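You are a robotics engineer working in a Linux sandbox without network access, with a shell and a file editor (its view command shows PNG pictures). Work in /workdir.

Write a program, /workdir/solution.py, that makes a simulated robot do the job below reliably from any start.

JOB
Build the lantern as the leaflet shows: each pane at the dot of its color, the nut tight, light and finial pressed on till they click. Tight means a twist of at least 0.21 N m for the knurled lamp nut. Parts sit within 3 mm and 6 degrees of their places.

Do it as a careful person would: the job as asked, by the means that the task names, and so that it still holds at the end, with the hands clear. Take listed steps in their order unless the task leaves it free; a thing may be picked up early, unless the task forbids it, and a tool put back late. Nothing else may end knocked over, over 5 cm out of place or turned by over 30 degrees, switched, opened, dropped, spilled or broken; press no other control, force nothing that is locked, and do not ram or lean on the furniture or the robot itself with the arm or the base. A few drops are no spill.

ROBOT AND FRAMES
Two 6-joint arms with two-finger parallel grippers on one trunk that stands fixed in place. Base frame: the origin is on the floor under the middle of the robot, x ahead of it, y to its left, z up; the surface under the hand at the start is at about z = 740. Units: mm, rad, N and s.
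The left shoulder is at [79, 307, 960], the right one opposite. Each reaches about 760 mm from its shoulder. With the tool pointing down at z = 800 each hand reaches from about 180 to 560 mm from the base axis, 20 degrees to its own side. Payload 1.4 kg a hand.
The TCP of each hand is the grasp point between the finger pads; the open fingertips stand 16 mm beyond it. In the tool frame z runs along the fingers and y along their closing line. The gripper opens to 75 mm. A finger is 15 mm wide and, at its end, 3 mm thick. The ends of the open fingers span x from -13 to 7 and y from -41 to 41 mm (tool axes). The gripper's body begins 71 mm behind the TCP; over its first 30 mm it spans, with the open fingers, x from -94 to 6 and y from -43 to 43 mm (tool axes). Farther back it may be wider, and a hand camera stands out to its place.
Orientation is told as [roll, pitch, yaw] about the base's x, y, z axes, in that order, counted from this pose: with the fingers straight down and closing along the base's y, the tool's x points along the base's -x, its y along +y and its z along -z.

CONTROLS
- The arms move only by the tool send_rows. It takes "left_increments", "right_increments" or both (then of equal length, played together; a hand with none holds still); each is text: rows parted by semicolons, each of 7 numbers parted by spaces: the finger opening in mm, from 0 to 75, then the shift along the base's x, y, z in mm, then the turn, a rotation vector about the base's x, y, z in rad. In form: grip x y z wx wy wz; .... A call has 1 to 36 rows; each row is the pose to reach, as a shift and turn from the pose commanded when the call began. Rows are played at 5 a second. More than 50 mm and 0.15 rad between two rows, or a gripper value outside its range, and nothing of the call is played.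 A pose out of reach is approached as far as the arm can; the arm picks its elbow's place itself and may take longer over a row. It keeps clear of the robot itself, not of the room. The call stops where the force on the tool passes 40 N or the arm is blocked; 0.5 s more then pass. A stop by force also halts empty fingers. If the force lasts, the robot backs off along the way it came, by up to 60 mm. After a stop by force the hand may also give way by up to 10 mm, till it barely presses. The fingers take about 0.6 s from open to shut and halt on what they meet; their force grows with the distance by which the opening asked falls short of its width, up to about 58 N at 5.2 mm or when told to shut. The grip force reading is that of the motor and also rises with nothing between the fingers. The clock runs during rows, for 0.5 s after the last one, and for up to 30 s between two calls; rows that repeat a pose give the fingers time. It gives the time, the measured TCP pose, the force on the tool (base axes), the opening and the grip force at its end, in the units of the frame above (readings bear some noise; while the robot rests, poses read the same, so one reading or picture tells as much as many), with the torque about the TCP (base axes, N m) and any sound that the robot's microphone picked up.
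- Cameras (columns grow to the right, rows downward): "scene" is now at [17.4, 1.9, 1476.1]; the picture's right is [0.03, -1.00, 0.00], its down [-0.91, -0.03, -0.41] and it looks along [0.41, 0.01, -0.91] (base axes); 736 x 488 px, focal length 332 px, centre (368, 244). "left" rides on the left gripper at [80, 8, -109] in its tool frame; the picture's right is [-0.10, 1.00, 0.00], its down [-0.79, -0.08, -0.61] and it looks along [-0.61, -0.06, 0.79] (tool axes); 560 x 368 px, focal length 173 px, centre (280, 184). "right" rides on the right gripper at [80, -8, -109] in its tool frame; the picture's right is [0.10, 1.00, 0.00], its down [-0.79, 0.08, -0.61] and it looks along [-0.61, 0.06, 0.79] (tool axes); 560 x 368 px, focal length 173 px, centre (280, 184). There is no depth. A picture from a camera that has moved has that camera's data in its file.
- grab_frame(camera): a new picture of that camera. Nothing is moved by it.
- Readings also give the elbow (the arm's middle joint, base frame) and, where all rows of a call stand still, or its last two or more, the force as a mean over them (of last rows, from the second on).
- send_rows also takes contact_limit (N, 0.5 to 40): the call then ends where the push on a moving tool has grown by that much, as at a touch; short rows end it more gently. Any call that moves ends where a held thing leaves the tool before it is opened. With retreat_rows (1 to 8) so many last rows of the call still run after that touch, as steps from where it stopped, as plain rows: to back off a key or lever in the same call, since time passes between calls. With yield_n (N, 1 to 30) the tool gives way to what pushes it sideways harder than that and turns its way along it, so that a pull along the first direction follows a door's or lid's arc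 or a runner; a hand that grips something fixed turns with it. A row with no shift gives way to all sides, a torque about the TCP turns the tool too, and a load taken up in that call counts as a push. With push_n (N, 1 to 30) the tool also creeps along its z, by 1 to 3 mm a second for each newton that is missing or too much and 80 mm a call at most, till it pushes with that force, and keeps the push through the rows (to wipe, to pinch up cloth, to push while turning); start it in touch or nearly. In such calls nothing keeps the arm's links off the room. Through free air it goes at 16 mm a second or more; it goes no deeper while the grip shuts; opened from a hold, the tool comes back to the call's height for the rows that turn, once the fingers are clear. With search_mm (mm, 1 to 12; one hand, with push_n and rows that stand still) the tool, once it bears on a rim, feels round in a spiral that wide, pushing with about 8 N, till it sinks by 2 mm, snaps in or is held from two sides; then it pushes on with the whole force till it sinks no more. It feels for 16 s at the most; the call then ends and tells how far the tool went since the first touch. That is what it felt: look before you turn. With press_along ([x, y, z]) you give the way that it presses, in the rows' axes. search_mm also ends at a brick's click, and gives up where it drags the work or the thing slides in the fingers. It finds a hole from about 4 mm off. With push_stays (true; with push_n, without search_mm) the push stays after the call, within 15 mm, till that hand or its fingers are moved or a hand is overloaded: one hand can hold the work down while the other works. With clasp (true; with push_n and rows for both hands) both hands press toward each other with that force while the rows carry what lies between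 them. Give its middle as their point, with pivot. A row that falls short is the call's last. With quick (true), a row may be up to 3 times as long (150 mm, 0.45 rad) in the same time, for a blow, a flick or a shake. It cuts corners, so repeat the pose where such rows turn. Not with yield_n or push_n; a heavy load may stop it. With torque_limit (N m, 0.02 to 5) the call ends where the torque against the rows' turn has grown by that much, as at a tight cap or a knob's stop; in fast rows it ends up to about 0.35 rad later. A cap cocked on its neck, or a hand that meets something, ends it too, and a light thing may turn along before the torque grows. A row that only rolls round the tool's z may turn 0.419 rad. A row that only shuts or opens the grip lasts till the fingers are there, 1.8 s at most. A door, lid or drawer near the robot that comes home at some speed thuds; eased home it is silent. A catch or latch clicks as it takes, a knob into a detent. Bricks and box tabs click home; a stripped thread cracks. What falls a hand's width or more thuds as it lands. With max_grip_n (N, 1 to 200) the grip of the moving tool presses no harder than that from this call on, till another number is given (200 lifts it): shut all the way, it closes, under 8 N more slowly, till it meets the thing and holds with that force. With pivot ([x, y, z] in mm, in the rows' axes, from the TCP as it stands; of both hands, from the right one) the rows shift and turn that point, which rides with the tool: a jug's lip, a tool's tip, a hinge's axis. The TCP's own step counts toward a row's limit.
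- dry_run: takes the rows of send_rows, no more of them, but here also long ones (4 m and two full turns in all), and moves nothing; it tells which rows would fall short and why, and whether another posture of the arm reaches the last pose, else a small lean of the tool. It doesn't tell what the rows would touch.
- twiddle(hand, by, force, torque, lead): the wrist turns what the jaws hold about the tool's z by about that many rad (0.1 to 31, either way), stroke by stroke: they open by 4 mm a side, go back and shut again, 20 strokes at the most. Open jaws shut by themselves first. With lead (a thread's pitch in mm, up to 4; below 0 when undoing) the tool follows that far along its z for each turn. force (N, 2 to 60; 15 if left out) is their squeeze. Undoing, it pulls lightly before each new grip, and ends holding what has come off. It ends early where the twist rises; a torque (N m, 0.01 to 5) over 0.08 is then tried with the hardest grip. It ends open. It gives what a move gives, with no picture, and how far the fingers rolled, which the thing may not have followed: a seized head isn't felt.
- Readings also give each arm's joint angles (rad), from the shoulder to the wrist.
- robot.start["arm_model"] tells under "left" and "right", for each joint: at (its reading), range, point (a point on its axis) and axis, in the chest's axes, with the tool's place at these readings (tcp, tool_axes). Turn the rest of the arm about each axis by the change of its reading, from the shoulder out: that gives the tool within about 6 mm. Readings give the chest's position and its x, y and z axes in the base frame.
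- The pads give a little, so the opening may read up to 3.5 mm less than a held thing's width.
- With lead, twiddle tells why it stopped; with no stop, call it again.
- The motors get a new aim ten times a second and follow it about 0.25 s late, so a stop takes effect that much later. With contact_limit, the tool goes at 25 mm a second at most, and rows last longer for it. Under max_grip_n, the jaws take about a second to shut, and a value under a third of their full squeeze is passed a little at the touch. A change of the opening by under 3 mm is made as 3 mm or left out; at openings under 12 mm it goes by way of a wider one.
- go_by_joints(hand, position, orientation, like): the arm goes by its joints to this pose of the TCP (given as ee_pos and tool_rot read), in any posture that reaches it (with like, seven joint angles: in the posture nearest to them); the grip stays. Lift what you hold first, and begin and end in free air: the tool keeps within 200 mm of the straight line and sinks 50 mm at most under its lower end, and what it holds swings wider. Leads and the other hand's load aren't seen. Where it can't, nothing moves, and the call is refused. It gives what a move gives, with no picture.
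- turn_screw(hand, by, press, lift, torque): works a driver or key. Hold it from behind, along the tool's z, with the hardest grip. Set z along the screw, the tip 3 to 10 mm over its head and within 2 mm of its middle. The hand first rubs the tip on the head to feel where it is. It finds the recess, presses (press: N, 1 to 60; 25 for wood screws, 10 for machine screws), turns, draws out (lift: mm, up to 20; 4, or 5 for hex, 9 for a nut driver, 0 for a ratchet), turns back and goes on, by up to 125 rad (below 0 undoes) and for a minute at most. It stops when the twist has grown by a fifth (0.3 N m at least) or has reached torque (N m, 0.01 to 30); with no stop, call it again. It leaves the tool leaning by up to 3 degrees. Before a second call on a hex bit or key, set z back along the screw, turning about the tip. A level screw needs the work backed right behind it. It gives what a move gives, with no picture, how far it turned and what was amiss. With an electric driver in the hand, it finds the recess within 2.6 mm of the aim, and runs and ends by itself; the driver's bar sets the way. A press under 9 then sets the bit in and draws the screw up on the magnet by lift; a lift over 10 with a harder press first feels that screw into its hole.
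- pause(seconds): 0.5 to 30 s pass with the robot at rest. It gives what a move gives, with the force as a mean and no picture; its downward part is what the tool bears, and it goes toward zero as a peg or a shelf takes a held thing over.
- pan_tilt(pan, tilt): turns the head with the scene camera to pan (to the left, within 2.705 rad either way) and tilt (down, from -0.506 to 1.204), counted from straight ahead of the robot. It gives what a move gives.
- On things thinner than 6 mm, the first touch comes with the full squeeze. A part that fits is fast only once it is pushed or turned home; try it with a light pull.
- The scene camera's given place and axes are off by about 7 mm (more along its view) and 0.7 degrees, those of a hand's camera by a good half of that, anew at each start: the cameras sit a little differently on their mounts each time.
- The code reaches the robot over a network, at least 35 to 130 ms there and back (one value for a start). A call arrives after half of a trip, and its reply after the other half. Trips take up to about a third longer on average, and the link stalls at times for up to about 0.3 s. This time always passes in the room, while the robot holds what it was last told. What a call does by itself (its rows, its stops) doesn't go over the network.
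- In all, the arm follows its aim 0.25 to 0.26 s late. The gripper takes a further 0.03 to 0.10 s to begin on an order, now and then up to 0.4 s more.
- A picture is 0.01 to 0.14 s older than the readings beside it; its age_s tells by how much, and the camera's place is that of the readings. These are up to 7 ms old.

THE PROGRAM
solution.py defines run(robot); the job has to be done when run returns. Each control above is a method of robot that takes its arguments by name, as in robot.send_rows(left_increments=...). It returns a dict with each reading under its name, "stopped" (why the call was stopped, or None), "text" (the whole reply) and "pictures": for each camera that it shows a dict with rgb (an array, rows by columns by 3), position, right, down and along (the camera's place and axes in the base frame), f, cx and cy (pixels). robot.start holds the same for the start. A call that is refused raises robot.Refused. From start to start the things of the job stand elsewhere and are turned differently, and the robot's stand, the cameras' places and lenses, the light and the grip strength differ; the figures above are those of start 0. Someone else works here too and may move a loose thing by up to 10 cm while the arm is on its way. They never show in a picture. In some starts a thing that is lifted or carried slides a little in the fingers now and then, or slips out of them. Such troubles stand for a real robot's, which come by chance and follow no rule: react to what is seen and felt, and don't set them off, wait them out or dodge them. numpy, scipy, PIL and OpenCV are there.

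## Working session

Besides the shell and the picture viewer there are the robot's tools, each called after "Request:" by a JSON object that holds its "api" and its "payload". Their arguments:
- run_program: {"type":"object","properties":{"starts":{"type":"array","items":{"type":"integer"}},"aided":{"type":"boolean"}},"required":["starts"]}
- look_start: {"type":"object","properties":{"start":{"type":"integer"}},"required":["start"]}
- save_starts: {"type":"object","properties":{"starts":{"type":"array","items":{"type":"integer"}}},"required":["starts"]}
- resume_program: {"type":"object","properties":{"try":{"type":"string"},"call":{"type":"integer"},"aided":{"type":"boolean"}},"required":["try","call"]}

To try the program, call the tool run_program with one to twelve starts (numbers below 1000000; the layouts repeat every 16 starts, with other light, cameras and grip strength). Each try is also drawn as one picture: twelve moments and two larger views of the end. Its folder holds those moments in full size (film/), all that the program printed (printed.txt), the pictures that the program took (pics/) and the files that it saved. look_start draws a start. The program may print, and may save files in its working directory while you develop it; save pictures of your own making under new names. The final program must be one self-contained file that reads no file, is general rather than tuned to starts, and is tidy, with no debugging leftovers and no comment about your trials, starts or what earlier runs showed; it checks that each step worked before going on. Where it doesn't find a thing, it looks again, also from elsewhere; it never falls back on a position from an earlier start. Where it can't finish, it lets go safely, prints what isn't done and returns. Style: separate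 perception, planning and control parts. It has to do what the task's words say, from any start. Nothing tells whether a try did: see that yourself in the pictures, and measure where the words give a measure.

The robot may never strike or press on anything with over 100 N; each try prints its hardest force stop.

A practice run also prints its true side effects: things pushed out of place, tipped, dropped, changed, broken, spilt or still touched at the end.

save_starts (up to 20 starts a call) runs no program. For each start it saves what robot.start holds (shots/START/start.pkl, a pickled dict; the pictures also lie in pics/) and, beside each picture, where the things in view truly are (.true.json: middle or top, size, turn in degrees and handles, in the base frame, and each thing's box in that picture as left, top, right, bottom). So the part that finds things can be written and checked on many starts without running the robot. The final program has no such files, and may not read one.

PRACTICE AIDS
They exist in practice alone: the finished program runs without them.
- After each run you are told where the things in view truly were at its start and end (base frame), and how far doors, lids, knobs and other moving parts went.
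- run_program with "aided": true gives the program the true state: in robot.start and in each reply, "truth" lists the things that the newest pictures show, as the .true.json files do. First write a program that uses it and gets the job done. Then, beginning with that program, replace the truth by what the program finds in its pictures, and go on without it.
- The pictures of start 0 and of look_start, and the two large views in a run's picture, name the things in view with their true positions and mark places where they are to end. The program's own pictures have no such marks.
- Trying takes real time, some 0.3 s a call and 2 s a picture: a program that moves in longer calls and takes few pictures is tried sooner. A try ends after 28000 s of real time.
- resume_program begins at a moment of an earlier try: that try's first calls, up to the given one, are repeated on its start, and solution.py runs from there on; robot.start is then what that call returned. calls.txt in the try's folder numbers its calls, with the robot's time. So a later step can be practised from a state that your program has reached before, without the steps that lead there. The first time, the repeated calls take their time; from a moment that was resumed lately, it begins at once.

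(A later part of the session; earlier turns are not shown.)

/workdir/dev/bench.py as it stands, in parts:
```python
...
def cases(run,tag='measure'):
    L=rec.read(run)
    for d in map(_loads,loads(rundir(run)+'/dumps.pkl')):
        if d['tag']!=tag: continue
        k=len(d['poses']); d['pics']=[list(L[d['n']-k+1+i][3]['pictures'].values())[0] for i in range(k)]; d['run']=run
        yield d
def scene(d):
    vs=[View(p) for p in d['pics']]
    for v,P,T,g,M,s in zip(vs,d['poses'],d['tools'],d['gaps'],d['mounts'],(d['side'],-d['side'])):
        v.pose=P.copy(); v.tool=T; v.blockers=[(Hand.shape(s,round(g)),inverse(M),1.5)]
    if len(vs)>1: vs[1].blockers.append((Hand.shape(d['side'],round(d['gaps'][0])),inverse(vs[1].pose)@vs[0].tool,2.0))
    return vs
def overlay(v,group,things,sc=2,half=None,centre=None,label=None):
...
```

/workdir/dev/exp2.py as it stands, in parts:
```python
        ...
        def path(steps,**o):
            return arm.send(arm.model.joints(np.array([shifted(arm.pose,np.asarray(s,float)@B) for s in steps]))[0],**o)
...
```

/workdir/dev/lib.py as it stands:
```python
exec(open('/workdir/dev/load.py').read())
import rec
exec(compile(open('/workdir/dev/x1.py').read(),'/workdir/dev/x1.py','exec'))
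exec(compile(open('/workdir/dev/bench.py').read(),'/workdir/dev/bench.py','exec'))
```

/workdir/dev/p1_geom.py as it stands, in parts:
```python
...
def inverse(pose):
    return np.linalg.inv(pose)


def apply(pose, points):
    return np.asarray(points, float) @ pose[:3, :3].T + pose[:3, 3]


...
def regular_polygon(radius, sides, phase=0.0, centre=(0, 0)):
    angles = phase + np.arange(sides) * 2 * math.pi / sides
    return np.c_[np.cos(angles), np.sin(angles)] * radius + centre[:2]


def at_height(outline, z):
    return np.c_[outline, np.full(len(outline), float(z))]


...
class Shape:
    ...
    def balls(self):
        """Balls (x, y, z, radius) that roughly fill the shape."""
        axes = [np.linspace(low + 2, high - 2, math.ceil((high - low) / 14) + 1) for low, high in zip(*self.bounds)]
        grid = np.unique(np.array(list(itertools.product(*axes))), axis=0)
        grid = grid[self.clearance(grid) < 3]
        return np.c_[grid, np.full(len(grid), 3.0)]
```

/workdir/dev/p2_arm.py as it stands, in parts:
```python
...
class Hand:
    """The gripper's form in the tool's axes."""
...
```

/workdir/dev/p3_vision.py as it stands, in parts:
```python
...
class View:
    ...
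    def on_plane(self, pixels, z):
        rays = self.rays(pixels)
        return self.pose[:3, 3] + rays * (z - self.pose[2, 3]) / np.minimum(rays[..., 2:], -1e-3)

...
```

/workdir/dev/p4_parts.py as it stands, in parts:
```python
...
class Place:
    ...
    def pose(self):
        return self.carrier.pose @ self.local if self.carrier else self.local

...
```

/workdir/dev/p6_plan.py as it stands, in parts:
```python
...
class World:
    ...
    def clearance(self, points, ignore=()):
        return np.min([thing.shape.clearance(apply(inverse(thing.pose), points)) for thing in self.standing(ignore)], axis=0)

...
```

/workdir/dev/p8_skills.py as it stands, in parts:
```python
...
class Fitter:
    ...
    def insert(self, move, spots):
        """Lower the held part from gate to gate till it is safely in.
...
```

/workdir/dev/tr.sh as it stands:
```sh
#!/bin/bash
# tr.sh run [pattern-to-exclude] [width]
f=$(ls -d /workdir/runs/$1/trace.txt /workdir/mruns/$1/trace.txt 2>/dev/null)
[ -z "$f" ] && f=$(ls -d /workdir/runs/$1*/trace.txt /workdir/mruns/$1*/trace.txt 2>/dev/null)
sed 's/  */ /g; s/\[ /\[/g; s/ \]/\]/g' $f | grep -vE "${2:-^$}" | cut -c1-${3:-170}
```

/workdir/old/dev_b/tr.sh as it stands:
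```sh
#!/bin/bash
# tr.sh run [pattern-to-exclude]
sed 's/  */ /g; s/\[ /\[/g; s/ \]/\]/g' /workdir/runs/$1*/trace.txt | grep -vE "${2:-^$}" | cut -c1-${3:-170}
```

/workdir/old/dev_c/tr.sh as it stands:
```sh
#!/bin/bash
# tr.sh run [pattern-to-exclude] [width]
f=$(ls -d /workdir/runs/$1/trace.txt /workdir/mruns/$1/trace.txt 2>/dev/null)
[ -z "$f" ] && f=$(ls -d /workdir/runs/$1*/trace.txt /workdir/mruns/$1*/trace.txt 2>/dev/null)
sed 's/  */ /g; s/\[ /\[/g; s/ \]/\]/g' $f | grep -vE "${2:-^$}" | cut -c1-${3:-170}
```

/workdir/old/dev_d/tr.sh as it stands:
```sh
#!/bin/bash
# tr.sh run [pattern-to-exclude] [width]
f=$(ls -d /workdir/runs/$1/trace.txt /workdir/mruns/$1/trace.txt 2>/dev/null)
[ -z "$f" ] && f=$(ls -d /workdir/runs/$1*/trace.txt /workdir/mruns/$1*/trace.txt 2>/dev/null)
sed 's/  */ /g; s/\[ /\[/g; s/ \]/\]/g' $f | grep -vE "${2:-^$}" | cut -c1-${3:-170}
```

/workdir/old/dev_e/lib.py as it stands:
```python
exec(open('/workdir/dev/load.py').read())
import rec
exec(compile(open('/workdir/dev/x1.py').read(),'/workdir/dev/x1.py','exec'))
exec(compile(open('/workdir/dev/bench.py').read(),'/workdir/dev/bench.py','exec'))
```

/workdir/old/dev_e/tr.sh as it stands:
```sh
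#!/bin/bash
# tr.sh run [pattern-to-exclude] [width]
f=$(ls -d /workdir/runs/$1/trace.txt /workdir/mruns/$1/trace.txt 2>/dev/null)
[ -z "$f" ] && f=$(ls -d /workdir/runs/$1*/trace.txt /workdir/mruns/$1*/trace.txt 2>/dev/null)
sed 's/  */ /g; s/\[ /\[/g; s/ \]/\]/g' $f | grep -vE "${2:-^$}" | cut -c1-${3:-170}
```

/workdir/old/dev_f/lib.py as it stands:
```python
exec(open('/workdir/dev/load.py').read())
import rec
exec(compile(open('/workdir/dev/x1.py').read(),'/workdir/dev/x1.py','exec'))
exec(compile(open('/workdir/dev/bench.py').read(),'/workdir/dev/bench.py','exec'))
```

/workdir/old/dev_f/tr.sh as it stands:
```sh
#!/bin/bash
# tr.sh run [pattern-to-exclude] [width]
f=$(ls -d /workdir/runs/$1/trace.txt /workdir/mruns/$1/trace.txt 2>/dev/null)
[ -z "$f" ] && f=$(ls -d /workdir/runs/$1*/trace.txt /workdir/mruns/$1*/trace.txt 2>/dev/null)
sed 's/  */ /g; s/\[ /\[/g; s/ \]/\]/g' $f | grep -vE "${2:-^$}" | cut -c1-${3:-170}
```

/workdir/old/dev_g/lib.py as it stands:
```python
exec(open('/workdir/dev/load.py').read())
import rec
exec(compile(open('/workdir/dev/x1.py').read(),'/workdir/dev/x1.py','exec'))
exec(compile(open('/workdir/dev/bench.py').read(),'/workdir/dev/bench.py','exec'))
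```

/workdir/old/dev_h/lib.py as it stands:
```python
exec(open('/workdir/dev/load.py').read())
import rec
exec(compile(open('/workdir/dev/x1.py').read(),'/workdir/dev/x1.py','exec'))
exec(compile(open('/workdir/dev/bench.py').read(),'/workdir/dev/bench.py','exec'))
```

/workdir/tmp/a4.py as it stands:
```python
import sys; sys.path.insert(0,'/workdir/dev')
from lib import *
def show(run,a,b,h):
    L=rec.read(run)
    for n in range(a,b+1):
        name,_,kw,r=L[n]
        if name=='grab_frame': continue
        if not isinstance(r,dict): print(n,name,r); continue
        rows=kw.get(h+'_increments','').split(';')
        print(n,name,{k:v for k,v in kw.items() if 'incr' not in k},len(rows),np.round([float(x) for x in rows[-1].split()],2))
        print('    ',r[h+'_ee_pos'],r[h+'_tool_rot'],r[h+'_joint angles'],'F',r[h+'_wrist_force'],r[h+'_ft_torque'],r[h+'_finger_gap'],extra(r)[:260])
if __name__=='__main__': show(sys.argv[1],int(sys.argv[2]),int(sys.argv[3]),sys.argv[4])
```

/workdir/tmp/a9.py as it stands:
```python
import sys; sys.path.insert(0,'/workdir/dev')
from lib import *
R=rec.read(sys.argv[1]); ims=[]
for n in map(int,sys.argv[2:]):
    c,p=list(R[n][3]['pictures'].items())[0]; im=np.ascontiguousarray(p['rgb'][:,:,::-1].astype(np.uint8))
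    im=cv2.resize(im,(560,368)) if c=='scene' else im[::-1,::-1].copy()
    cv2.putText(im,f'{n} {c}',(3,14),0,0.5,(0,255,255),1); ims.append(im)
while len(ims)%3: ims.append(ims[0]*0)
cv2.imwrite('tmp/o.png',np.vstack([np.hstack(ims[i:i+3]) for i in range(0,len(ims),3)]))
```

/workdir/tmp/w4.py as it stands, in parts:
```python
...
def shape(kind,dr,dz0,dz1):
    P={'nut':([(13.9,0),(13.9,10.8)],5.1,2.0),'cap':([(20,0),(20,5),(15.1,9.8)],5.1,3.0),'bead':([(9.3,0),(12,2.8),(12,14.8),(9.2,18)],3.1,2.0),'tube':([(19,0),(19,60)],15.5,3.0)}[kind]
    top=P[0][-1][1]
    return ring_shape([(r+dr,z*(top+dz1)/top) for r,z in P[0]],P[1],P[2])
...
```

View /workdir/tmp/o.png

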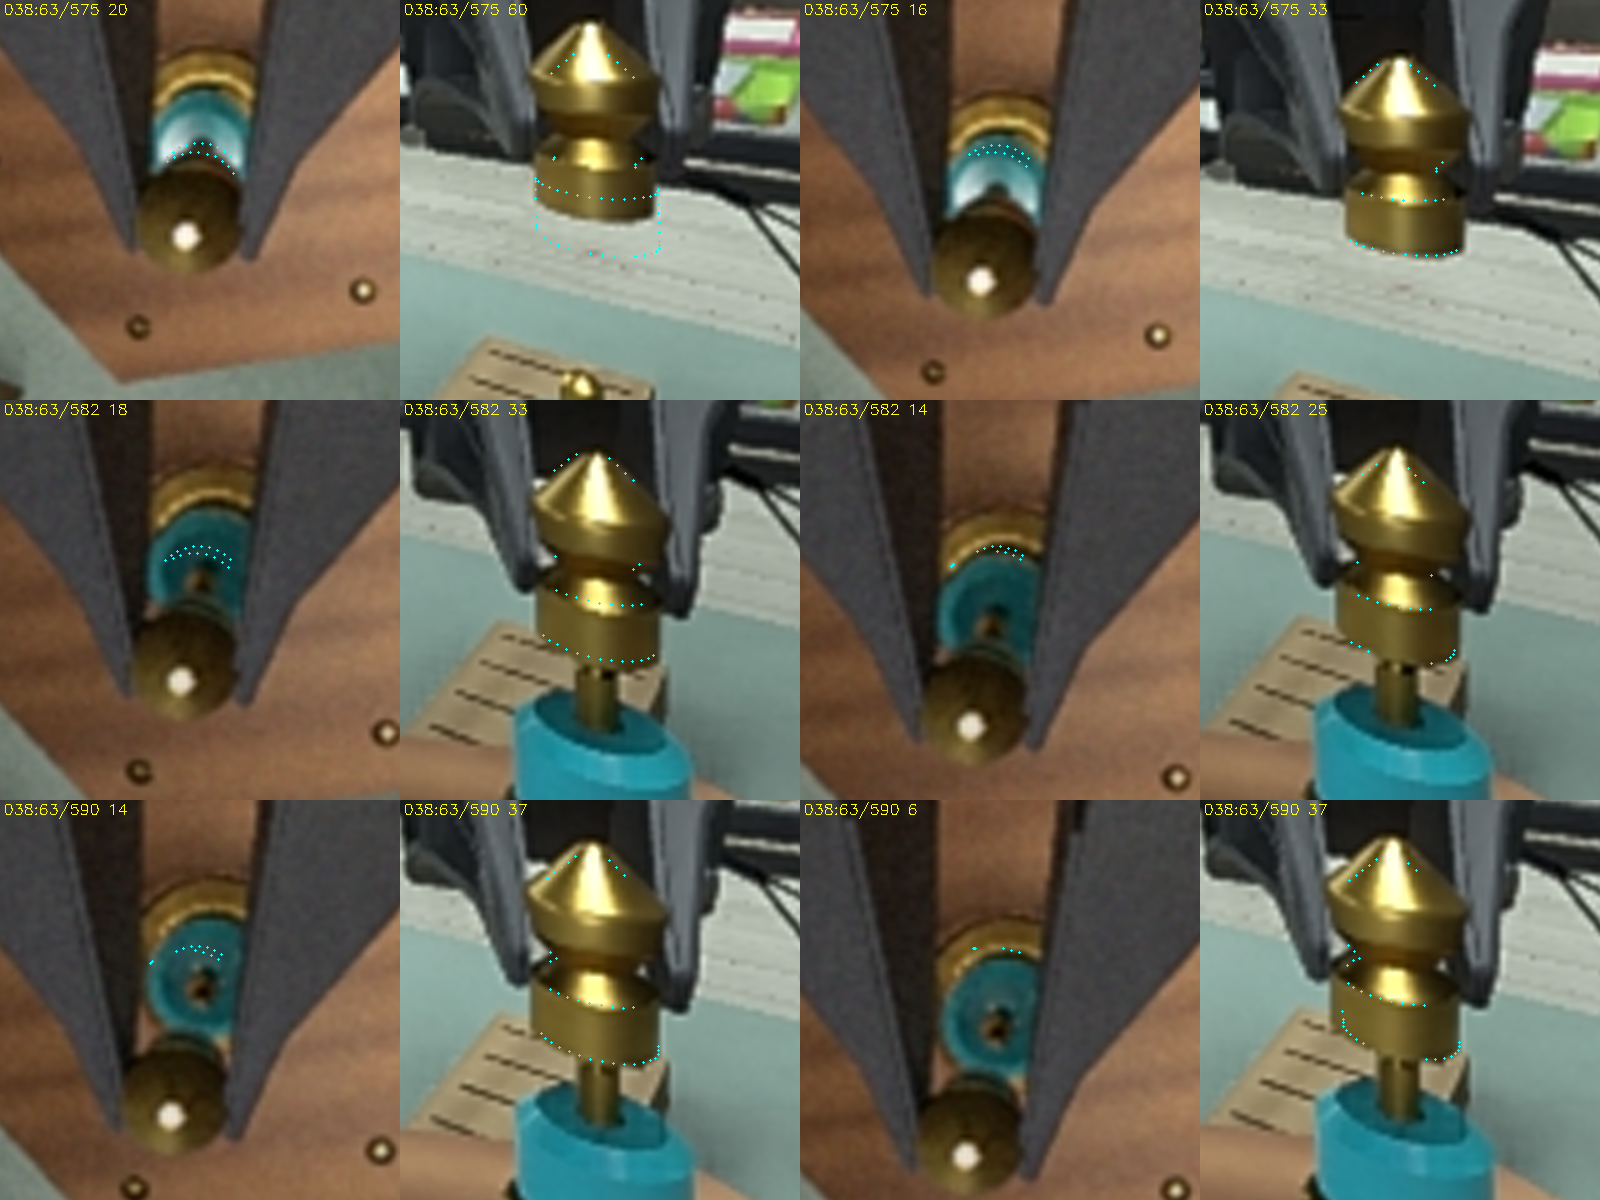

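```bash
cd /workdir; cat tmp/q.py; cat > tmp/b2.py <<'E'
import sys; sys.path.insert(0,'/workdir/dev')
from lib import *
ims=[]
for a in sys.argv[1:]:
    run,n=a.split('/'); run=run.replace(':','_start')
    for d in cases(run,'aim'):
        if d['n']!=int(n): continue
        v=scene(d)[0]; th=d['thing']
        ims.append(overlay(v,[th],d['things'],3,(90,70),label=a))
while len(ims)%3: ims.append(ims[0]*0)
cv2.imwrite('tmp/o.png',np.vstack([np.hstack(ims[i:i+3]) for i in range(0,len(ims),3)]))
E
python tmp/b2.py 038:64/567 038:64/569 038:64/581 038:64/583 038:63/566 038:63/568; python tmp/a4.py 038_start64 566 570 right | cut -c1-260;  python tmp/a4.py 038_start64 582 585 right | cut -c1-260
```

```text
import sys,re,glob,collections,numpy as np
np.set_printoptions(precision=2,suppress=True,linewidth=200)
M=collections.defaultdict(list); S=collections.defaultdict(list); A=collections.defaultdict(list)
for f in sorted(sum([glob.glob(f'/workdir/runs/{r}*/trace.txt') for r in sys.argv[1:]],[])):
    run=f.split('/')[3][1:].replace('_start','/')
    for l in open(f):
        a=l.split()
        if 'MOVE' in l: kind=a[3]
        if len(a)>3 and a[1]=='measure' and float(a[2])<1: M[kind].append((float(a[2]),float(a[3]),run+a[0]))
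        if len(a)>3 and a[1]=='seat': S[kind].append((float(a[4]),run+a[0]))
        if len(a)>3 and a[1]=='own': A[kind].append((float(a[2]),run+a[0]))
for k,v in M.items():
    q=np.array([x[:2] for x in v]); print('meas',k,len(v),np.percentile(q[:,0],[1,5,25,50]),'ratio',np.percentile(q[:,0]/q[:,1],[1,5,25,50]),[f'{x[2]}{x[0]}/{x[1]}' for x in sorted(v,key=lambda x:x[0]/x[1]) if '7/45' not in x[2]][:4])
for k,v in S.items(): print('seat',k,len(v),np.percentile([x[0] for x in v],[5,25,50]),[f'{x[1]}{x[0]}' for x in sorted(v)[:6]])
for k,v in A.items(): print('own',k,len(v),np.percentile([x[0] for x in v],[5,25,50]),[f'{x[1]}{x[0]}' for x in sorted(v)[:6]])
566 send_rows {} 12 [ 38.   -44.18  -5.43 -29.89   0.14   0.35  -0.13]
     [206.8, -328.9, 806.9] [-0.061, 0.251, -0.555] [-0.283, 0.241, 0.0, 2.41, 0.747, 1.562, 0.264] F [0.7, 1.9, 2.6] [0.01, 0.04, -0.03] 38.5 
568 send_rows {} 9 [ 38.    -4.28   2.59 -39.72   0.01   0.01   0.01]
     [201.0, -326.3, 766.1] [-0.06, 0.265, -0.543] [-0.276, 0.391, 0.0, 2.461, 0.56, 1.559, 0.257] F [-0.6, 0.9, 1.9] [0.0, 0.03, -0.09] 38.5 
570 send_rows {} 6 [38.    0.65 -0.1  45.05 -0.   -0.    0.  ]
     [203.6, -327.3, 810.0] [-0.058, 0.258, -0.539] [-0.278, 0.229, 0.0, 2.416, 0.763, 1.56, 0.255] F [0.1, 0.8, -2.9] [0.02, -0.06, -0.05] 38.5 
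582 send_rows {} 9 [ 38.    -3.28   1.43 -39.29   0.01  -0.     0.01]
     [207.8, -328.4, 773.0] [-0.127, 0.794, -0.559] [-0.302, 0.887, 0.0, 1.967, 1.087, 1.515, 0.18] F [-1.5, 1.1, 6.8] [-0.25, -0.62, 0.05] 38.5 
584 send_rows {} 8 [ 38.     0.81   0.19 -14.5   -0.    -0.01  -0.01]
     [205.3, -327.2, 774.3] [-0.138, 0.833, -0.567] [-0.304, 0.915, 0.0, 1.95, 1.117, 1.513, 0.176] F [8.8, -4.7, 27.1] [-1.28, -3.1, 0.12] 38.5 
585 send_rows {} 2 [38.    0.01  0.    2.71  0.    0.    0.  ]
     [206.2, -327.2, 775.1] [-0.136, 0.827, -0.564] [-0.3, 0.908, 0.0, 1.951, 1.117, 1.513, 0.176] F [8.9, -3.1, 24.6] [-1.27, -2.81, 0.16] 38.5 
```

View /workdir/tmp/o.png

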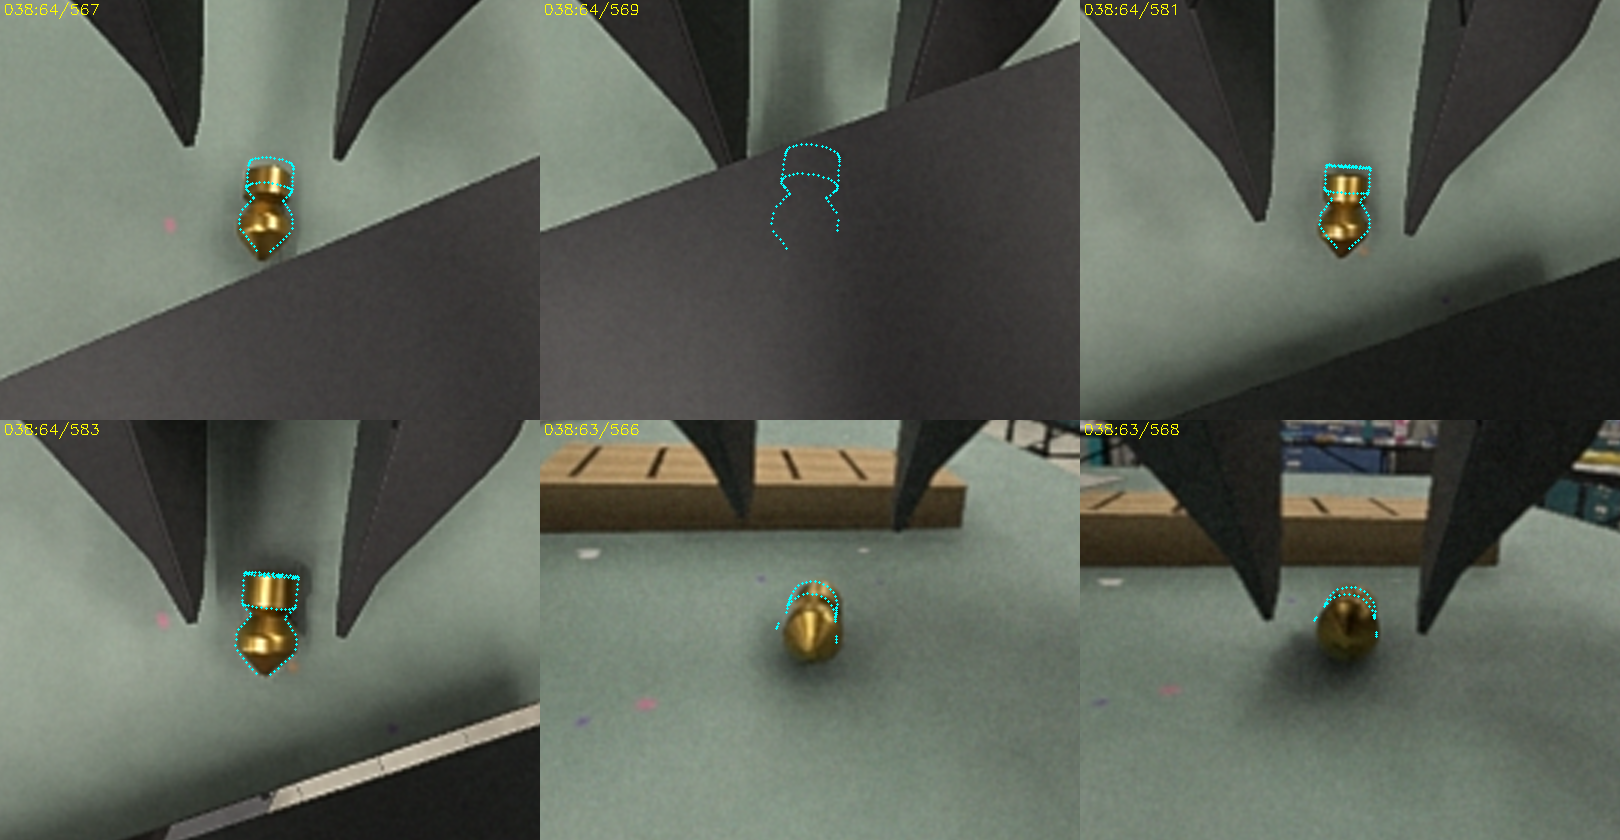

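```bash
cd /workdir; cat > tmp/b3.py <<'E'
import sys; sys.path.insert(0,'/workdir/dev')
from lib import *
planes=[]
for d in cases('038_start64','aim'):
    if d['n'] in (567,569,574,576,581,583):
        v=scene(d)[0]; g=v.rgb.astype(float); green=(g[...,1]-(g[...,0]+g[...,2])/2)>5
        green=cv2.morphologyEx(green.astype(np.uint8),cv2.MORPH_OPEN,np.ones((3,3)))
        pts=[]
        for c in range(150,420,6):
            r=np.flatnonzero(green[:,c]); 
            if len(r): pts.append((c,r[0]-0.5))
        pts=np.array(pts,np.float32); l=cv2.fitLine(pts,cv2.DIST_WELSCH,0,.01,.01).ravel()
        px=np.array([l[2:]+l[:2]*s for s in(-80,80)])
        print(d['n'],v.pose[:3,3].round(1),[v.on_plane(px,z)[:,:2].round(1).tolist() for z in(860,850,740)])
E
python tmp/b3.py; python tmp/a9.py 038_start64 567 569 581 583 565 572
```

```text
567 [ 152.5 -309.   927.6] [[[160.2, -339.5], [160.4, -280.8]], [[161.3, -344.0], [161.6, -276.6]], [[173.9, -393.7], [174.6, -230.7]]]
569 [ 148.5 -307.9  889.2] [[[161.0, -330.6], [161.2, -300.0]], [[165.4, -338.3], [165.5, -297.3]], [[212.9, -423.8], [213.6, -267.6]]]
574 [ 154.  -307.5  926.9] [[[160.3, -338.4], [160.5, -280.5]], [[161.2, -343.1], [161.5, -276.5]], [[171.5, -393.8], [172.2, -232.0]]]
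576 [ 148.5 -308.1  889.9] [[[161.5, -325.1], [161.5, -295.2]], [[165.8, -330.8], [165.9, -290.8]], [[213.4, -393.4], [213.6, -243.1]]]
581 [ 218.  -339.3  935.7] [[[186.9, -357.7], [187.8, -284.1]], [[182.8, -360.1], [183.8, -276.8]], [[137.6, -386.8], [140.0, -196.6]]]
583 [ 214.8 -340.3  901.3] [[[195.0, -346.5], [195.4, -305.2]], [[190.2, -348.0], [190.7, -296.7]], [[137.4, -364.5], [138.9, -203.0]]]
```

View /workdir/tmp/o.png

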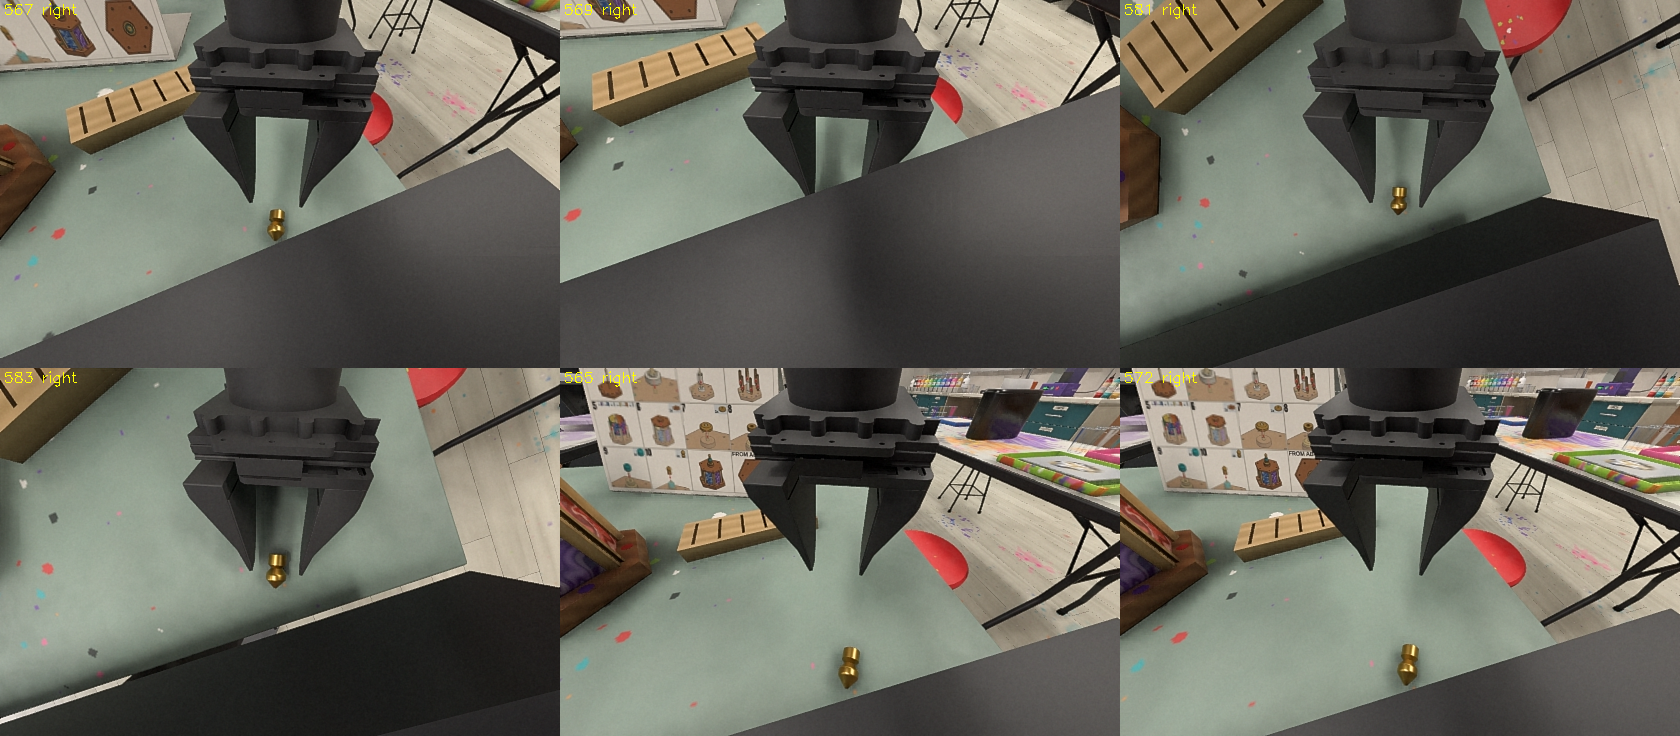

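```bash
cd /workdir; for s in 58 56 57 63; do echo == $s; dev/tr.sh 038_start$s 'checkpoint|settle| go |search.*\[\]' 190 | grep -B4 -A3 -E "TROUBLE" | head -$([ $s = 58 ] && echo 70 || echo 17); done
```

```text
== 58
[553] at [-0.3 -0.44 0.05]
[557] seat pane 2 0.49 [0.03 -0.06 -0.16 0. 0. -0.]
[557] MOVE carry roof left 0.64 tilt 30.0 from [313.5 270.57 740.] to [378.78 -84.59 860.] clock 979.1
[559] aim roof 0.11 [275] [8.45 5.67 -0.53 -0. 0. -0.02]
[559] TROUBLE the roof is not where it was
[563] search roof [0.77, 0.17] [388.29 326.55 740.]
[563] MOVE carry roof left 0.3 tilt 30.0 from [388.29 326.55 740.] to [378.78 -84.59 860.] clock 990.8
[565] aim roof 0.68 [273] [4.09 -1.52 2.63 0. -0. -0.01]
--
[589] at [0.3 -0.4 -0.22]
[593] seat roof 2 0.52 [-0.34 0.08 2.26 0. 0. -0.]
[593] MOVE carry cap right 3.02 tilt 15.0 from [199.46 -341.82 740.] to [376.6 -84.84 882.] clock 1042.8
[595] aim cap 0.2 [106] [-1.96 0.61 0.19 0. -0. -0.]
[595] TROUBLE the cap is not where it was
[598] search cap [0.58] [198.8 -341.36 740.]
[598] MOVE carry cap right 3.87 tilt 40.0 from [198.8 -341.36 740.] to [376.6 -84.84 882.] clock 1056.9
[600] aim cap 0.85 [103] [-1.64 0. 2.24 -0. 0. -0.]
--
[636] seat cap 2 0.75 [-0.03 0.41 0.85 0. -0. -0.]
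[636] MOVE carry nut right 3.61 tilt 15.0 from [204.03 -226.07 740.] to [376.2 -84.61 897.5] clock 1121.3
[638] aim nut 0.31 [89] [-2.11 0.01 0.17 0. -0. -0.]
[640] aim nut 0.02 [89] [0.33 0.27 0.06 -0. 0. 0.]
[640] TROUBLE the nut is not where it was
[643] search nut [0.02, -0.09] [278.57 -194.26 740.]
[645] search nut [0.58, 0.02] [203.56 -224.53 740.]
[645] MOVE carry nut right 4.46 tilt 15.0 from [203.56 -224.53 740.] to [376.2 -84.61 897.5] clock 1143.3
[647] aim nut 0.44 [89] [-1.58 -1.82 -0.86 -0. -0. 0.]
[649] aim nut 0.02 [89] [0.09 0.39 -0.01 -0. 0. -0.]
[649] TROUBLE the nut is not where it was
[652] search nut [0.02, -0.18] [278.66 -194.1 740.]
[654] search nut [0.46, 0.02] [203.33 -224.35 740.]
[654] MOVE carry nut right 5.28 tilt 15.0 from [203.33 -224.35 740.] to [376.2 -84.61 897.5] clock 1166.0
[656] aim nut 0.25 [89] [-1.33 -2.12 0.1 -0. -0. 0.]
[656] TROUBLE the nut is not where it was
[659] search nut [0.32] [203.36 -226.04 740.]
[659] MOVE carry nut right 3.97 tilt 40.0 from [203.36 -226.04 740.] to [376.2 -84.61 897.5] clock 1179.2
[661] aim nut 0.94 [85] [-1.69 0.35 -0.82 0. 0. -0.]
--
[753] MOVE carry bead right 0.92 tilt 20.0 from [286.32 -427.35 740.] to [376.73 -84.18 903.] clock 1413.8
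[755] aim bead 0.71 [108] [-0.32 -4.04 -0.28 -0. -0. 0.]
[757] aim bead 0.71 [113] [0.65 0.03 0.46 -0. -0. 0.]
[759] stopped: stopped in row 1 (right hand): the force on the tool passed its limit at 40 N (the readings are from after the stop); the commanded pose is now the measured one
[759] TROUBLE an arm was held up: stopped in row 1 (right hand): the force on the tool passed its limit at 40 N (the readings are from after the stop); the commanded pose is now the measured
[761] MOVE carry bead right 1.02 tilt 20.0 from [286.65 -431.36 740.] to [376.73 -84.18 903.] clock 1428.9
[763] aim bead 0.61 [108] [2.95 1.6 -1.28 -0. 0. -0.]
[765] aim bead 0.52 [113] [0.48 0.09 0.34 -0. -0. -0.]
== 56
[574] aim bead 0.56 [114] [1.55 -2.42 -0.61 -0. -0. -0.]
[576] aim bead 0.46 [113] [0.3 -2.82 -0.76 0. 0. 0.]
[577] ease 25.3
[579] shut [17.79 -5.59 -1.05] F [-2.8 5.2 9.6] T [0.04 0.01 0.12] gap 0.0/38 
[579] TROUBLE the bead is not where it was
[583] search bead [0.47, 0.28, -0.08] [267.05 128.7 740.]
[583] MOVE carry bead left 1.42 tilt 20.0 from [267.05 128.7 740.] to [412.95 51.38 903.] clock 1084.1
[585] aim bead 0.65 [108] [-0.48 -1.61 0.1 -0. -0. 0.]
== 57
[442] at [0.09 -0.28 0.03]
[446] seat roof 2 0.6 [-0.24 0.15 0.39 0. -0. 0.01]
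[446] MOVE carry cap right 0.67 tilt 20.0 from [392.37 -208.71 740.] to [406.21 -34.46 882.] clock 783.2
[448] aim cap 0.02 [109] [-0.2 0.38 -0.02 -0. 0. 0.]
[448] TROUBLE the cap is not where it was
[451] search cap [0.53] [354.93 -157.53 740.]
[451] MOVE carry cap right 1.01 tilt 30.0 from [354.93 -157.53 740.] to [406.21 -34.46 882.] clock 792.0
[453] aim cap 0.59 [106] [1. 0.85 0.26 0. -0. 0.]
== 63
[151] aim post 0.59 [467] [-0.27 0.18 0.41 0. 0. 0.]
[151] own 0.76 [121] [0.27 -0.13 -0.08 -0. 0. -0.01]
[153] shut [-1.15 0.47 0.12] F [-5.3 0.8 1.6] T [0.02 -0.01 -0.03] gap 18.2/59 
[157] DROPPED post [320. 380. 768.]
[157] TROUBLE test drop
[160] search post [0.42, 0.38, 0.26, 0.24] [428.67 368.77 749.5]
[163] search post [0.5, 0.48, 0.23, 0.16] [336.6 401.86 749.5]
[165] search post [0.85, 0.69, 0.32, 0.14] [345.88 399.5 749.5]
--
[429] seat roof 2 0.46 [-0.2 0.22 -0.09 -0. 0. 0.]
[429] MOVE carry cap right 0.97 tilt 20.0 from [256.38 -327.25 740.] to [411.12 -37.27 882.] clock 754.2
[431] aim cap 0.71 [109] [-0.01 0.15 1.54 0. -0. 0.]
[433] aim cap 0.05 [104] [0.21 0.26 0.21 0. 0. 0.]
[433] TROUBLE the cap is not where it was
[437] search cap [0.56, 0.03, 0.02, 0.01] [336.2 -357.99 740.]
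[437] MOVE carry cap right 0.67 tilt 20.0 from [336.2 -357.99 740.] to [411.12 -37.27 882.] clock 768.7
[439] aim cap 0.71 [112] [-1.25 -0.19 1.23 -0. -0. -0.]
```

```bash
cd /workdir; python tmp/a4.py 038_start56 573 580 left | cut -c1-200; python tmp/a4.py 038_start58 754 760 right | cut -c1-200; for f in runs/038_start*; do awk -v f=${f:5} '/MOVE/{k=$4} /ease/{printf "%s %s %s | ", f,k,$3}' $f/trace.txt; done; echo; python tmp/b2.py 038:56/574 038:56/576 038:56/585 038:58/755 038:58/757 038:58/765
```

```text
573 send_rows {} 23 [  46.   -126.52   66.29 -153.63   -0.16   -0.19   -0.46]
     [286.5, 121.0, 814.4] [0.04, -0.658, -1.063] [0.583, -0.009, 0.0, 2.679, -0.145, 1.321, -0.386] F [-0.6, -0.5, 3.2] [0.13, 0.0, 0.0] 46.0 
575 send_rows {} 9 [ 46.     1.62  -5.03 -39.52  -0.01   0.     0.01]
     [293.1, 112.1, 779.5] [0.044, -0.7, -1.063] [0.588, 0.195, 0.0, 2.723, -0.438, 1.312, -0.37] F [-11.5, 11.9, 16.3] [-1.19, -1.42, 0.29] 45.5 
577 send_rows {} 8 [ 46.    -4.95   0.9  -14.49   0.02   0.02   0.01]
     [298.1, 105.2, 773.4] [0.059, -0.737, -1.072] [0.597, 0.258, 0.0, 2.73, -0.546, 1.312, -0.358] F [-13.4, 17.6, 25.3] [-2.14, -2.41, 0.5] 45.5 
578 send_rows {} 2 [46.    0.    0.04  2.54  0.    0.   -0.  ]
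     [299.5, 103.9, 776.4] [0.064, -0.745, -1.077] [0.597, 0.246, 0.0, 2.73, -0.545, 1.312, -0.358] F [-13.9, 18.2, 21.5] [-1.94, -2.13, 0.35] 45.5 
579 send_rows {'max_grip_n': 58} 2 [ 0. -0.  0. -0.  0. -0. -0.]
     [294.4, 108.9, 769.5] [0.045, -0.698, -1.049] [0.604, 0.258, 0.0, 2.719, -0.501, 1.333, -0.346] F [-1.8, 0.7, 6.8] [0.04, 0.01, 0.12] 0.0 
580 send_rows {} 2 [16. -0. -0.  0.  0.  0. -0.]
     [296.1, 109.1, 770.2] [0.053, -0.7, -1.05] [0.6, 0.257, 0.0, 2.717, -0.501, 1.337, -0.349] F [-0.3, 0.9, 0.4] [0.05, 0.02, 0.0] 16.0 left hand out of reach, approached as far as the arm can: row 
754 send_rows {} 24 [  46.    -92.74 -343.23 -155.66    0.      0.     -1.68]
     [270.9, -431.7, 805.2] [0.005, -0.349, -1.023] [-0.532, 0.044, 0.0, 2.543, 0.241, 1.728, 0.466] F [-0.5, 0.7, 2.8] [0.13, 0.04, 0.0] 45.8 
756 send_rows {} 9 [ 46.     0.46  -5.35 -37.64  -0.01   0.     0.01]
     [271.5, -437.1, 767.7] [-0.007, -0.356, -1.014] [-0.541, 0.204, 0.0, 2.585, 0.035, 1.737, 0.449] F [-4.5, 2.0, 2.9] [0.11, 0.04, -0.01] 45.8 
758 send_rows {} 8 [46.    0.37  0.17 -8.67 -0.   -0.    0.  ]
     [271.3, -438.4, 758.6] [-0.005, -0.363, -1.014] [-0.545, 0.243, 0.0, 2.599, -0.026, 1.737, 0.443] F [-3.1, 1.6, 2.7] [0.09, 0.03, -0.05] 45.8 
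759 send_rows {'max_grip_n': 58} 2 [ 0. -0.  0.  0.  0.  0.  0.]
     [275.3, -440.7, 760.3] [0.007, -0.379, -1.019] [-0.546, 0.239, 0.0, 2.597, -0.037, 1.735, 0.443] F [3.5, -1.6, 2.1] [0.06, 0.18, 0.02] 21.3 stops so far: 1, the hardest at 40 N | stopped in row 1
760 send_rows {} 2 [37.3  0.  -0.   0.  -0.  -0.  -0. ]
     [275.7, -440.8, 760.4] [0.007, -0.379, -1.019] [-0.546, 0.239, 0.0, 2.595, -0.038, 1.735, 0.445] F [-0.2, 0.3, 0.5] [0.0, 0.0, 0.0] 37.3 stops so far: 1, the hardest at 40 N
038_start56 bead 25.3 | 038_start57 cap 16.1 | 038_start59 nut 19.2 | 038_start63 finial 19.7 | 038_start64 finial 27.1 | 038_start64 finial 28.2 | 
```

View /workdir/tmp/o.png

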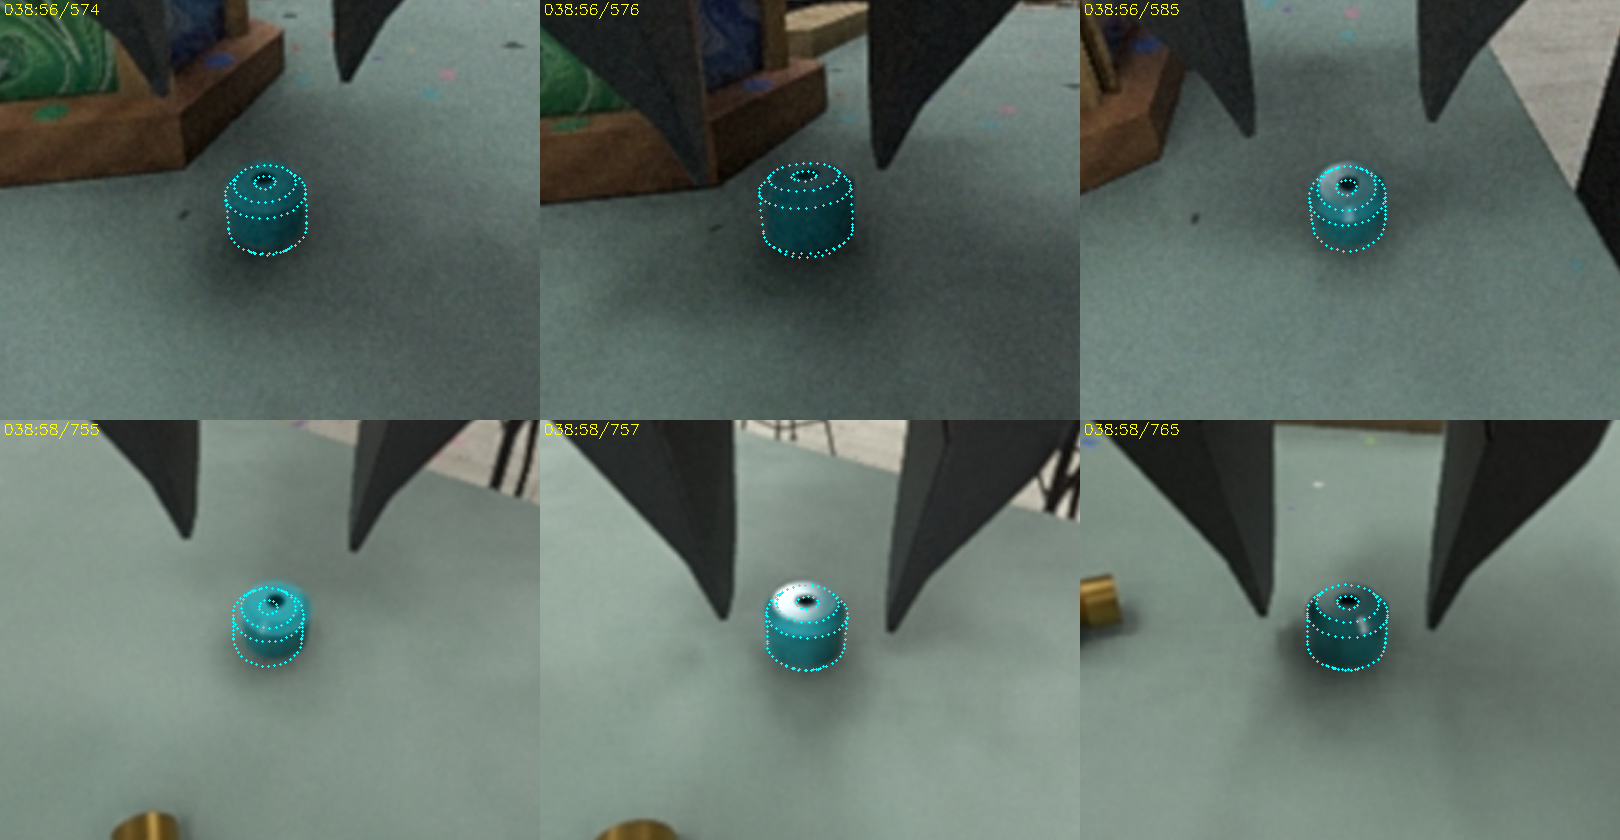

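```bash
cd /workdir; for f in runs/03[78]_start*; do awk -v f=${f:6} 'BEGIN{printf "%s: ",f} /MOVE/{k=$4} /blocked/{printf "%s%s ",k,$3} /felt/{printf "(%s) ",k} END{print ""}' $f/trace.txt; done; n=$(grep -n "MOVE carry tube" runs/038_start58/trace.txt | head -1 | cut -d: -f1); dev/tr.sh 038_start58 | tail -n +$n | grep -vE "checkpoint|settle| go " | head -48 | cut -c1-150
cat > tmp/b4.py <<'E'
import sys; sys.path.insert(0,'/workdir/dev')
from lib import *
for d in cases('038_start56','aim'):
    if d['n'] in (574,576):
        T=d['poses'][0]@inverse(d['mounts'][0]); B=Hand.balls(46); P=apply(T,B[:,:3])
        for t in d['things']:
            if t.kind in('roof','base','post'):
                c=t.shape.clearance(apply(inverse(t.pose),P))-B[:,3]; k=c.argmin()
                if c[k]<25: print(d['n'],t.kind,c[k].round(1),B[k],P[k].round())
        roof=[t for t in d['things'] if t.kind=='roof'][0]
        print(apply(inverse(T)@roof.pose,at_height(regular_polygon(88,6),7.5)).round())
E
python tmp/b4.py
```

```text
37_start43: (light) (post) pane1 pane1 pane2 (roof) (nut) 
37_start44: pane1 (roof) 
37_start45: (post) post1 pane1 pane2 (roof) (finial) 
37_start46: (light) pane1 pane1 pane2 (roof) (cap) (nut) 
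37_start47: pane1 (nut) 
37_start48: (light) (cap) (finial) 
37_start49: (post) pane1 pane2 (roof) (nut) 
37_start50: (post) pane1 pane1 pane2 (roof) (cap) nut1 (bead) (finial) 
37_start51: (light) (post) pane1 (roof) (cap) 
37_start52: pane1 (roof) (nut) (finial) finial1 (finial) 
37_start53: (roof) 
37_start54: (light) (roof) (nut) nut1 (bead) (finial) 
38_start55: (light) pane1 pane1 (roof) (cap) 
38_start56: pane1 (roof) cap1 (cap) (finial) 
38_start57: (post) (nut) 
38_start58: (light) tube1 tube2 tube3 tube4 tube5 tube6 tube7 tube8 (roof) 
38_start59: (post) pane1 pane1 pane1 pane2 pane3 pane4 (roof) (nut) (nut) 
38_start60: (light) (post) pane1 (roof) (finial) 
38_start61: pane1 pane2 pane3 pane1 (roof) (nut) (finial) 
38_start62: pane1 pane1 (roof) (cap) 
38_start63: (roof) (cap) (nut) finial1 
38_start64: tube1 (cap) (nut) 
38_start65: (roof) finial1 finial2 (finial) 
38_start66: (roof) (cap) 
[83] MOVE carry tube right 4.11 tilt 30.0 from [216.24 -132.52 740.] to [376.93 -84.81 780.] clock 150.7
[85] aim tube 0.92 [72] [-6.69 3.06 -0.42 -0. -0. 0.]
[87] aim tube 0.92 [72] [0.49 0.03 0.15 -0. 0. -0.]
[89] shut [-0.99 0.55 0.11] F [-0.4 0.3 1.6] T [0.02 0.03 -0.1] gap 37.1/16 
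[94] measure 0.8 0.62 slid [0.82 -0.21 0.] dG [1.83 0.4 -2.18 -0.01 0. -0.01] drift [-1.33 0.2 -0.79]
[94] align 152 [-6.67 -0.63 20.8] [0.27 0.9 -0.27]
[98] measure 0.82 0.72 slid [0.41 -0.07 -0.] dG [0.34 0.25 -0.68 -0. -0. -0.] drift [-1.05 0.43 -0.11]
[98] align 152 [-0.19 0.55 2.64] [-0.1 -0.03 0.04]
[99] sank 148 [-1.46 1.13 146.18] F [-1.1 0.1 2.3] T [0. 0.09 0.] gap 37.1/16 
[100] sank 10 [-0.15 0.61 9.86] F [-1.6 0.6 2.9] T [0.02 0.08 -0.06] gap 37.1/16 
[102] measure 0.8 0.61 slid [0.28 -0.03 0.] dG [2.39 1.45 2.14 -0.02 0.06 -0.01] drift [-0.67 0.56 -1.06]
[102] at [2.39 -2.37 8.26]
[102] align 6 [2.39 -2.37 -1.24] [-2.83 -2.41 0.02]
[105] measure 0.83 0.67 slid [0. -0.2 -0.] dG [0.2 1.51 0.36 -0.02 0.01 -0.01] drift [-0.59 0.35 -0.89]
[105] align 6 [-0.48 -1.6 0.02] [-2.02 0.38 -0.12]
[108] measure 0.79 0.61 slid [0.22 -0.12 0.] dG [-0.3 0.7 0.02 -0.01 -0. -0.01] drift [-0.69 0.14 -0.73]
[108] align 6 [-0.9 -1.32 -0.35] [-0.55 0.32 0.19]
[111] measure 0.83 0.62 slid [-0.12 -0. -0.] dG [0.13 -0.02 -0.14 -0. 0. -0.] drift [-0.59 0.26 -1.05]
[111] align 6 [-0.04 0.54 0.78] [-0.33 0.22 0.26]
[112] sank 2 [4.52 -1.91 5.98] F [-1.5 0.3 8.4] T [-0.07 0.2 -0.03] gap 37.1/16 
[114] measure 0.86 0.57 slid [0.06 0.21 0.] dG [0.49 0.07 0.04 -0. 0. -0.] drift [-0.08 0.02 -0.18]
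[114] at [5.52 -2.71 7.05]
[114] blocked 1 Gate(height=6.0, tolerance=0.9, feel=False)
[115] align 6 [3.43 -1.52 2.08] [-0.76 -0.82 -0.]
[120] measure 0.8 0.62 slid [-0.27 -0.38 -0.] dG [-0.64 0.08 0.19 0. -0. -0.] drift [-0.52 0.17 -0.98]
[120] align 6 [-0.71 0.44 -0.29] [0.25 0.34 0.04]
[121] sank 2 [3.91 -2.6 5.68] F [-1.8 -0.2 8.1] T [-0.07 0.25 -0.08] gap 37.1/16 
[123] measure 0.86 0.59 slid [0.12 0.17 0.] dG [1.04 -0.28 -0.12 0.01 0.01 -0.] drift [-0.39 -0.04 -0.18]
[123] at [4.88 -3.26 7.1]
[123] blocked 2 Gate(height=6.0, tolerance=0.9, feel=False)
[124] align 6 [2.88 -0.55 3.37] [-0.48 -1.07 0.39]
[129] measure 0.8 0.6 slid [-0.15 0.53 0.] dG [-1.09 0.31 0.3 -0. -0.01 -0.] drift [-0.5 -0.07 -0.76]
[129] align 6 [-1.48 -0.44 -1.86] [0.35 0.65 -0.04]
[134] measure 0.78 0.63 slid [0.25 -0.28 -0.] dG [0.38 -0.49 -0.35 0.01 0. 0.] drift [-0.44 -0.07 -1.]
[134] align 6 [0.88 0.83 1.77] [0.32 -0.56 -0.22]
[135] sank 2 [4.55 -1.9 6.55] F [-0.6 0.4 5.7] T [-0.05 0.18 -0.06] gap 37.1/16 
[137] measure 0.87 0.62 slid [-0.15 0.11 -0.] dG [0.55 0.68 -0.02 -0.01 0.01 0.] drift [-0.27 -0.08 -0.44]
[137] at [4.96 -2.75 7.32]
[137] blocked 3 Gate(height=6.0, tolerance=0.9, feel=False)
[138] align 6 [4.02 -2.4 3.42] [-0.7 -1.54 -0.57]
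[145] measure 0.79 0.66 slid [0.3 -0.22 -0.] dG [-0.5 -0.35 -0.52 0. -0.01 0.] drift [-0.76 0.4 -0.8]
[145] align 6 [-1.51 1.25 0.38] [0.57 0.4 0.06]
[151] measure 0.8 0.61 slid [0.03 -0.04 0.] dG [-0.15 0.03 0.49 0. -0. 0.] drift [-0.54 0.21 -1.08]
[151] align 6 [0.41 -0.82 -0.62] [-0.03 -0.22 -0.15]
[152] sank 2 [3.9 -3.23 6.2] F [-2.6 -1.5 7.4] T [-0.05 0.19 -0.05] gap 37.1/16 
[154] measure 0.87 0.65 slid [0.15 -0.39 0.] dG [0.49 0.02 -0.06 -0. 0.01 0.] drift [-0.18 0.08 -0.38]
[154] at [4.62 -3.33 7.2]
[154] blocked 4 Gate(height=6.0, tolerance=0.9, feel=False)
574 roof 18.0 [-68.  43. -62.  12.] [333. 128. 897.]
574 post 24.8 [-68.  43. -62.  12.] [333. 128. 897.]
[[-202.   30.   65.]
 [-202.  118.   65.]
 [-139.  162.   23.]
 [ -76.  118.  -21.]
 [ -76.   30.  -21.]
 [-140.  -14.   22.]]
576 base 17.5 [-16.55  25.75   0.     3.25] [322. 118. 783.]
576 roof 9.7 [-80.  30. -85.  17.] [325. 120. 889.]
576 post 14.2 [-70.  38. -59.   8.] [336. 117. 862.]
[[-211.   28.   39.]
 [-210.  116.   40.]
 [-149.  160.   -5.]
 [ -88.  116.  -51.]
 [ -89.   28.  -52.]
 [-150.  -16.   -7.]]
```

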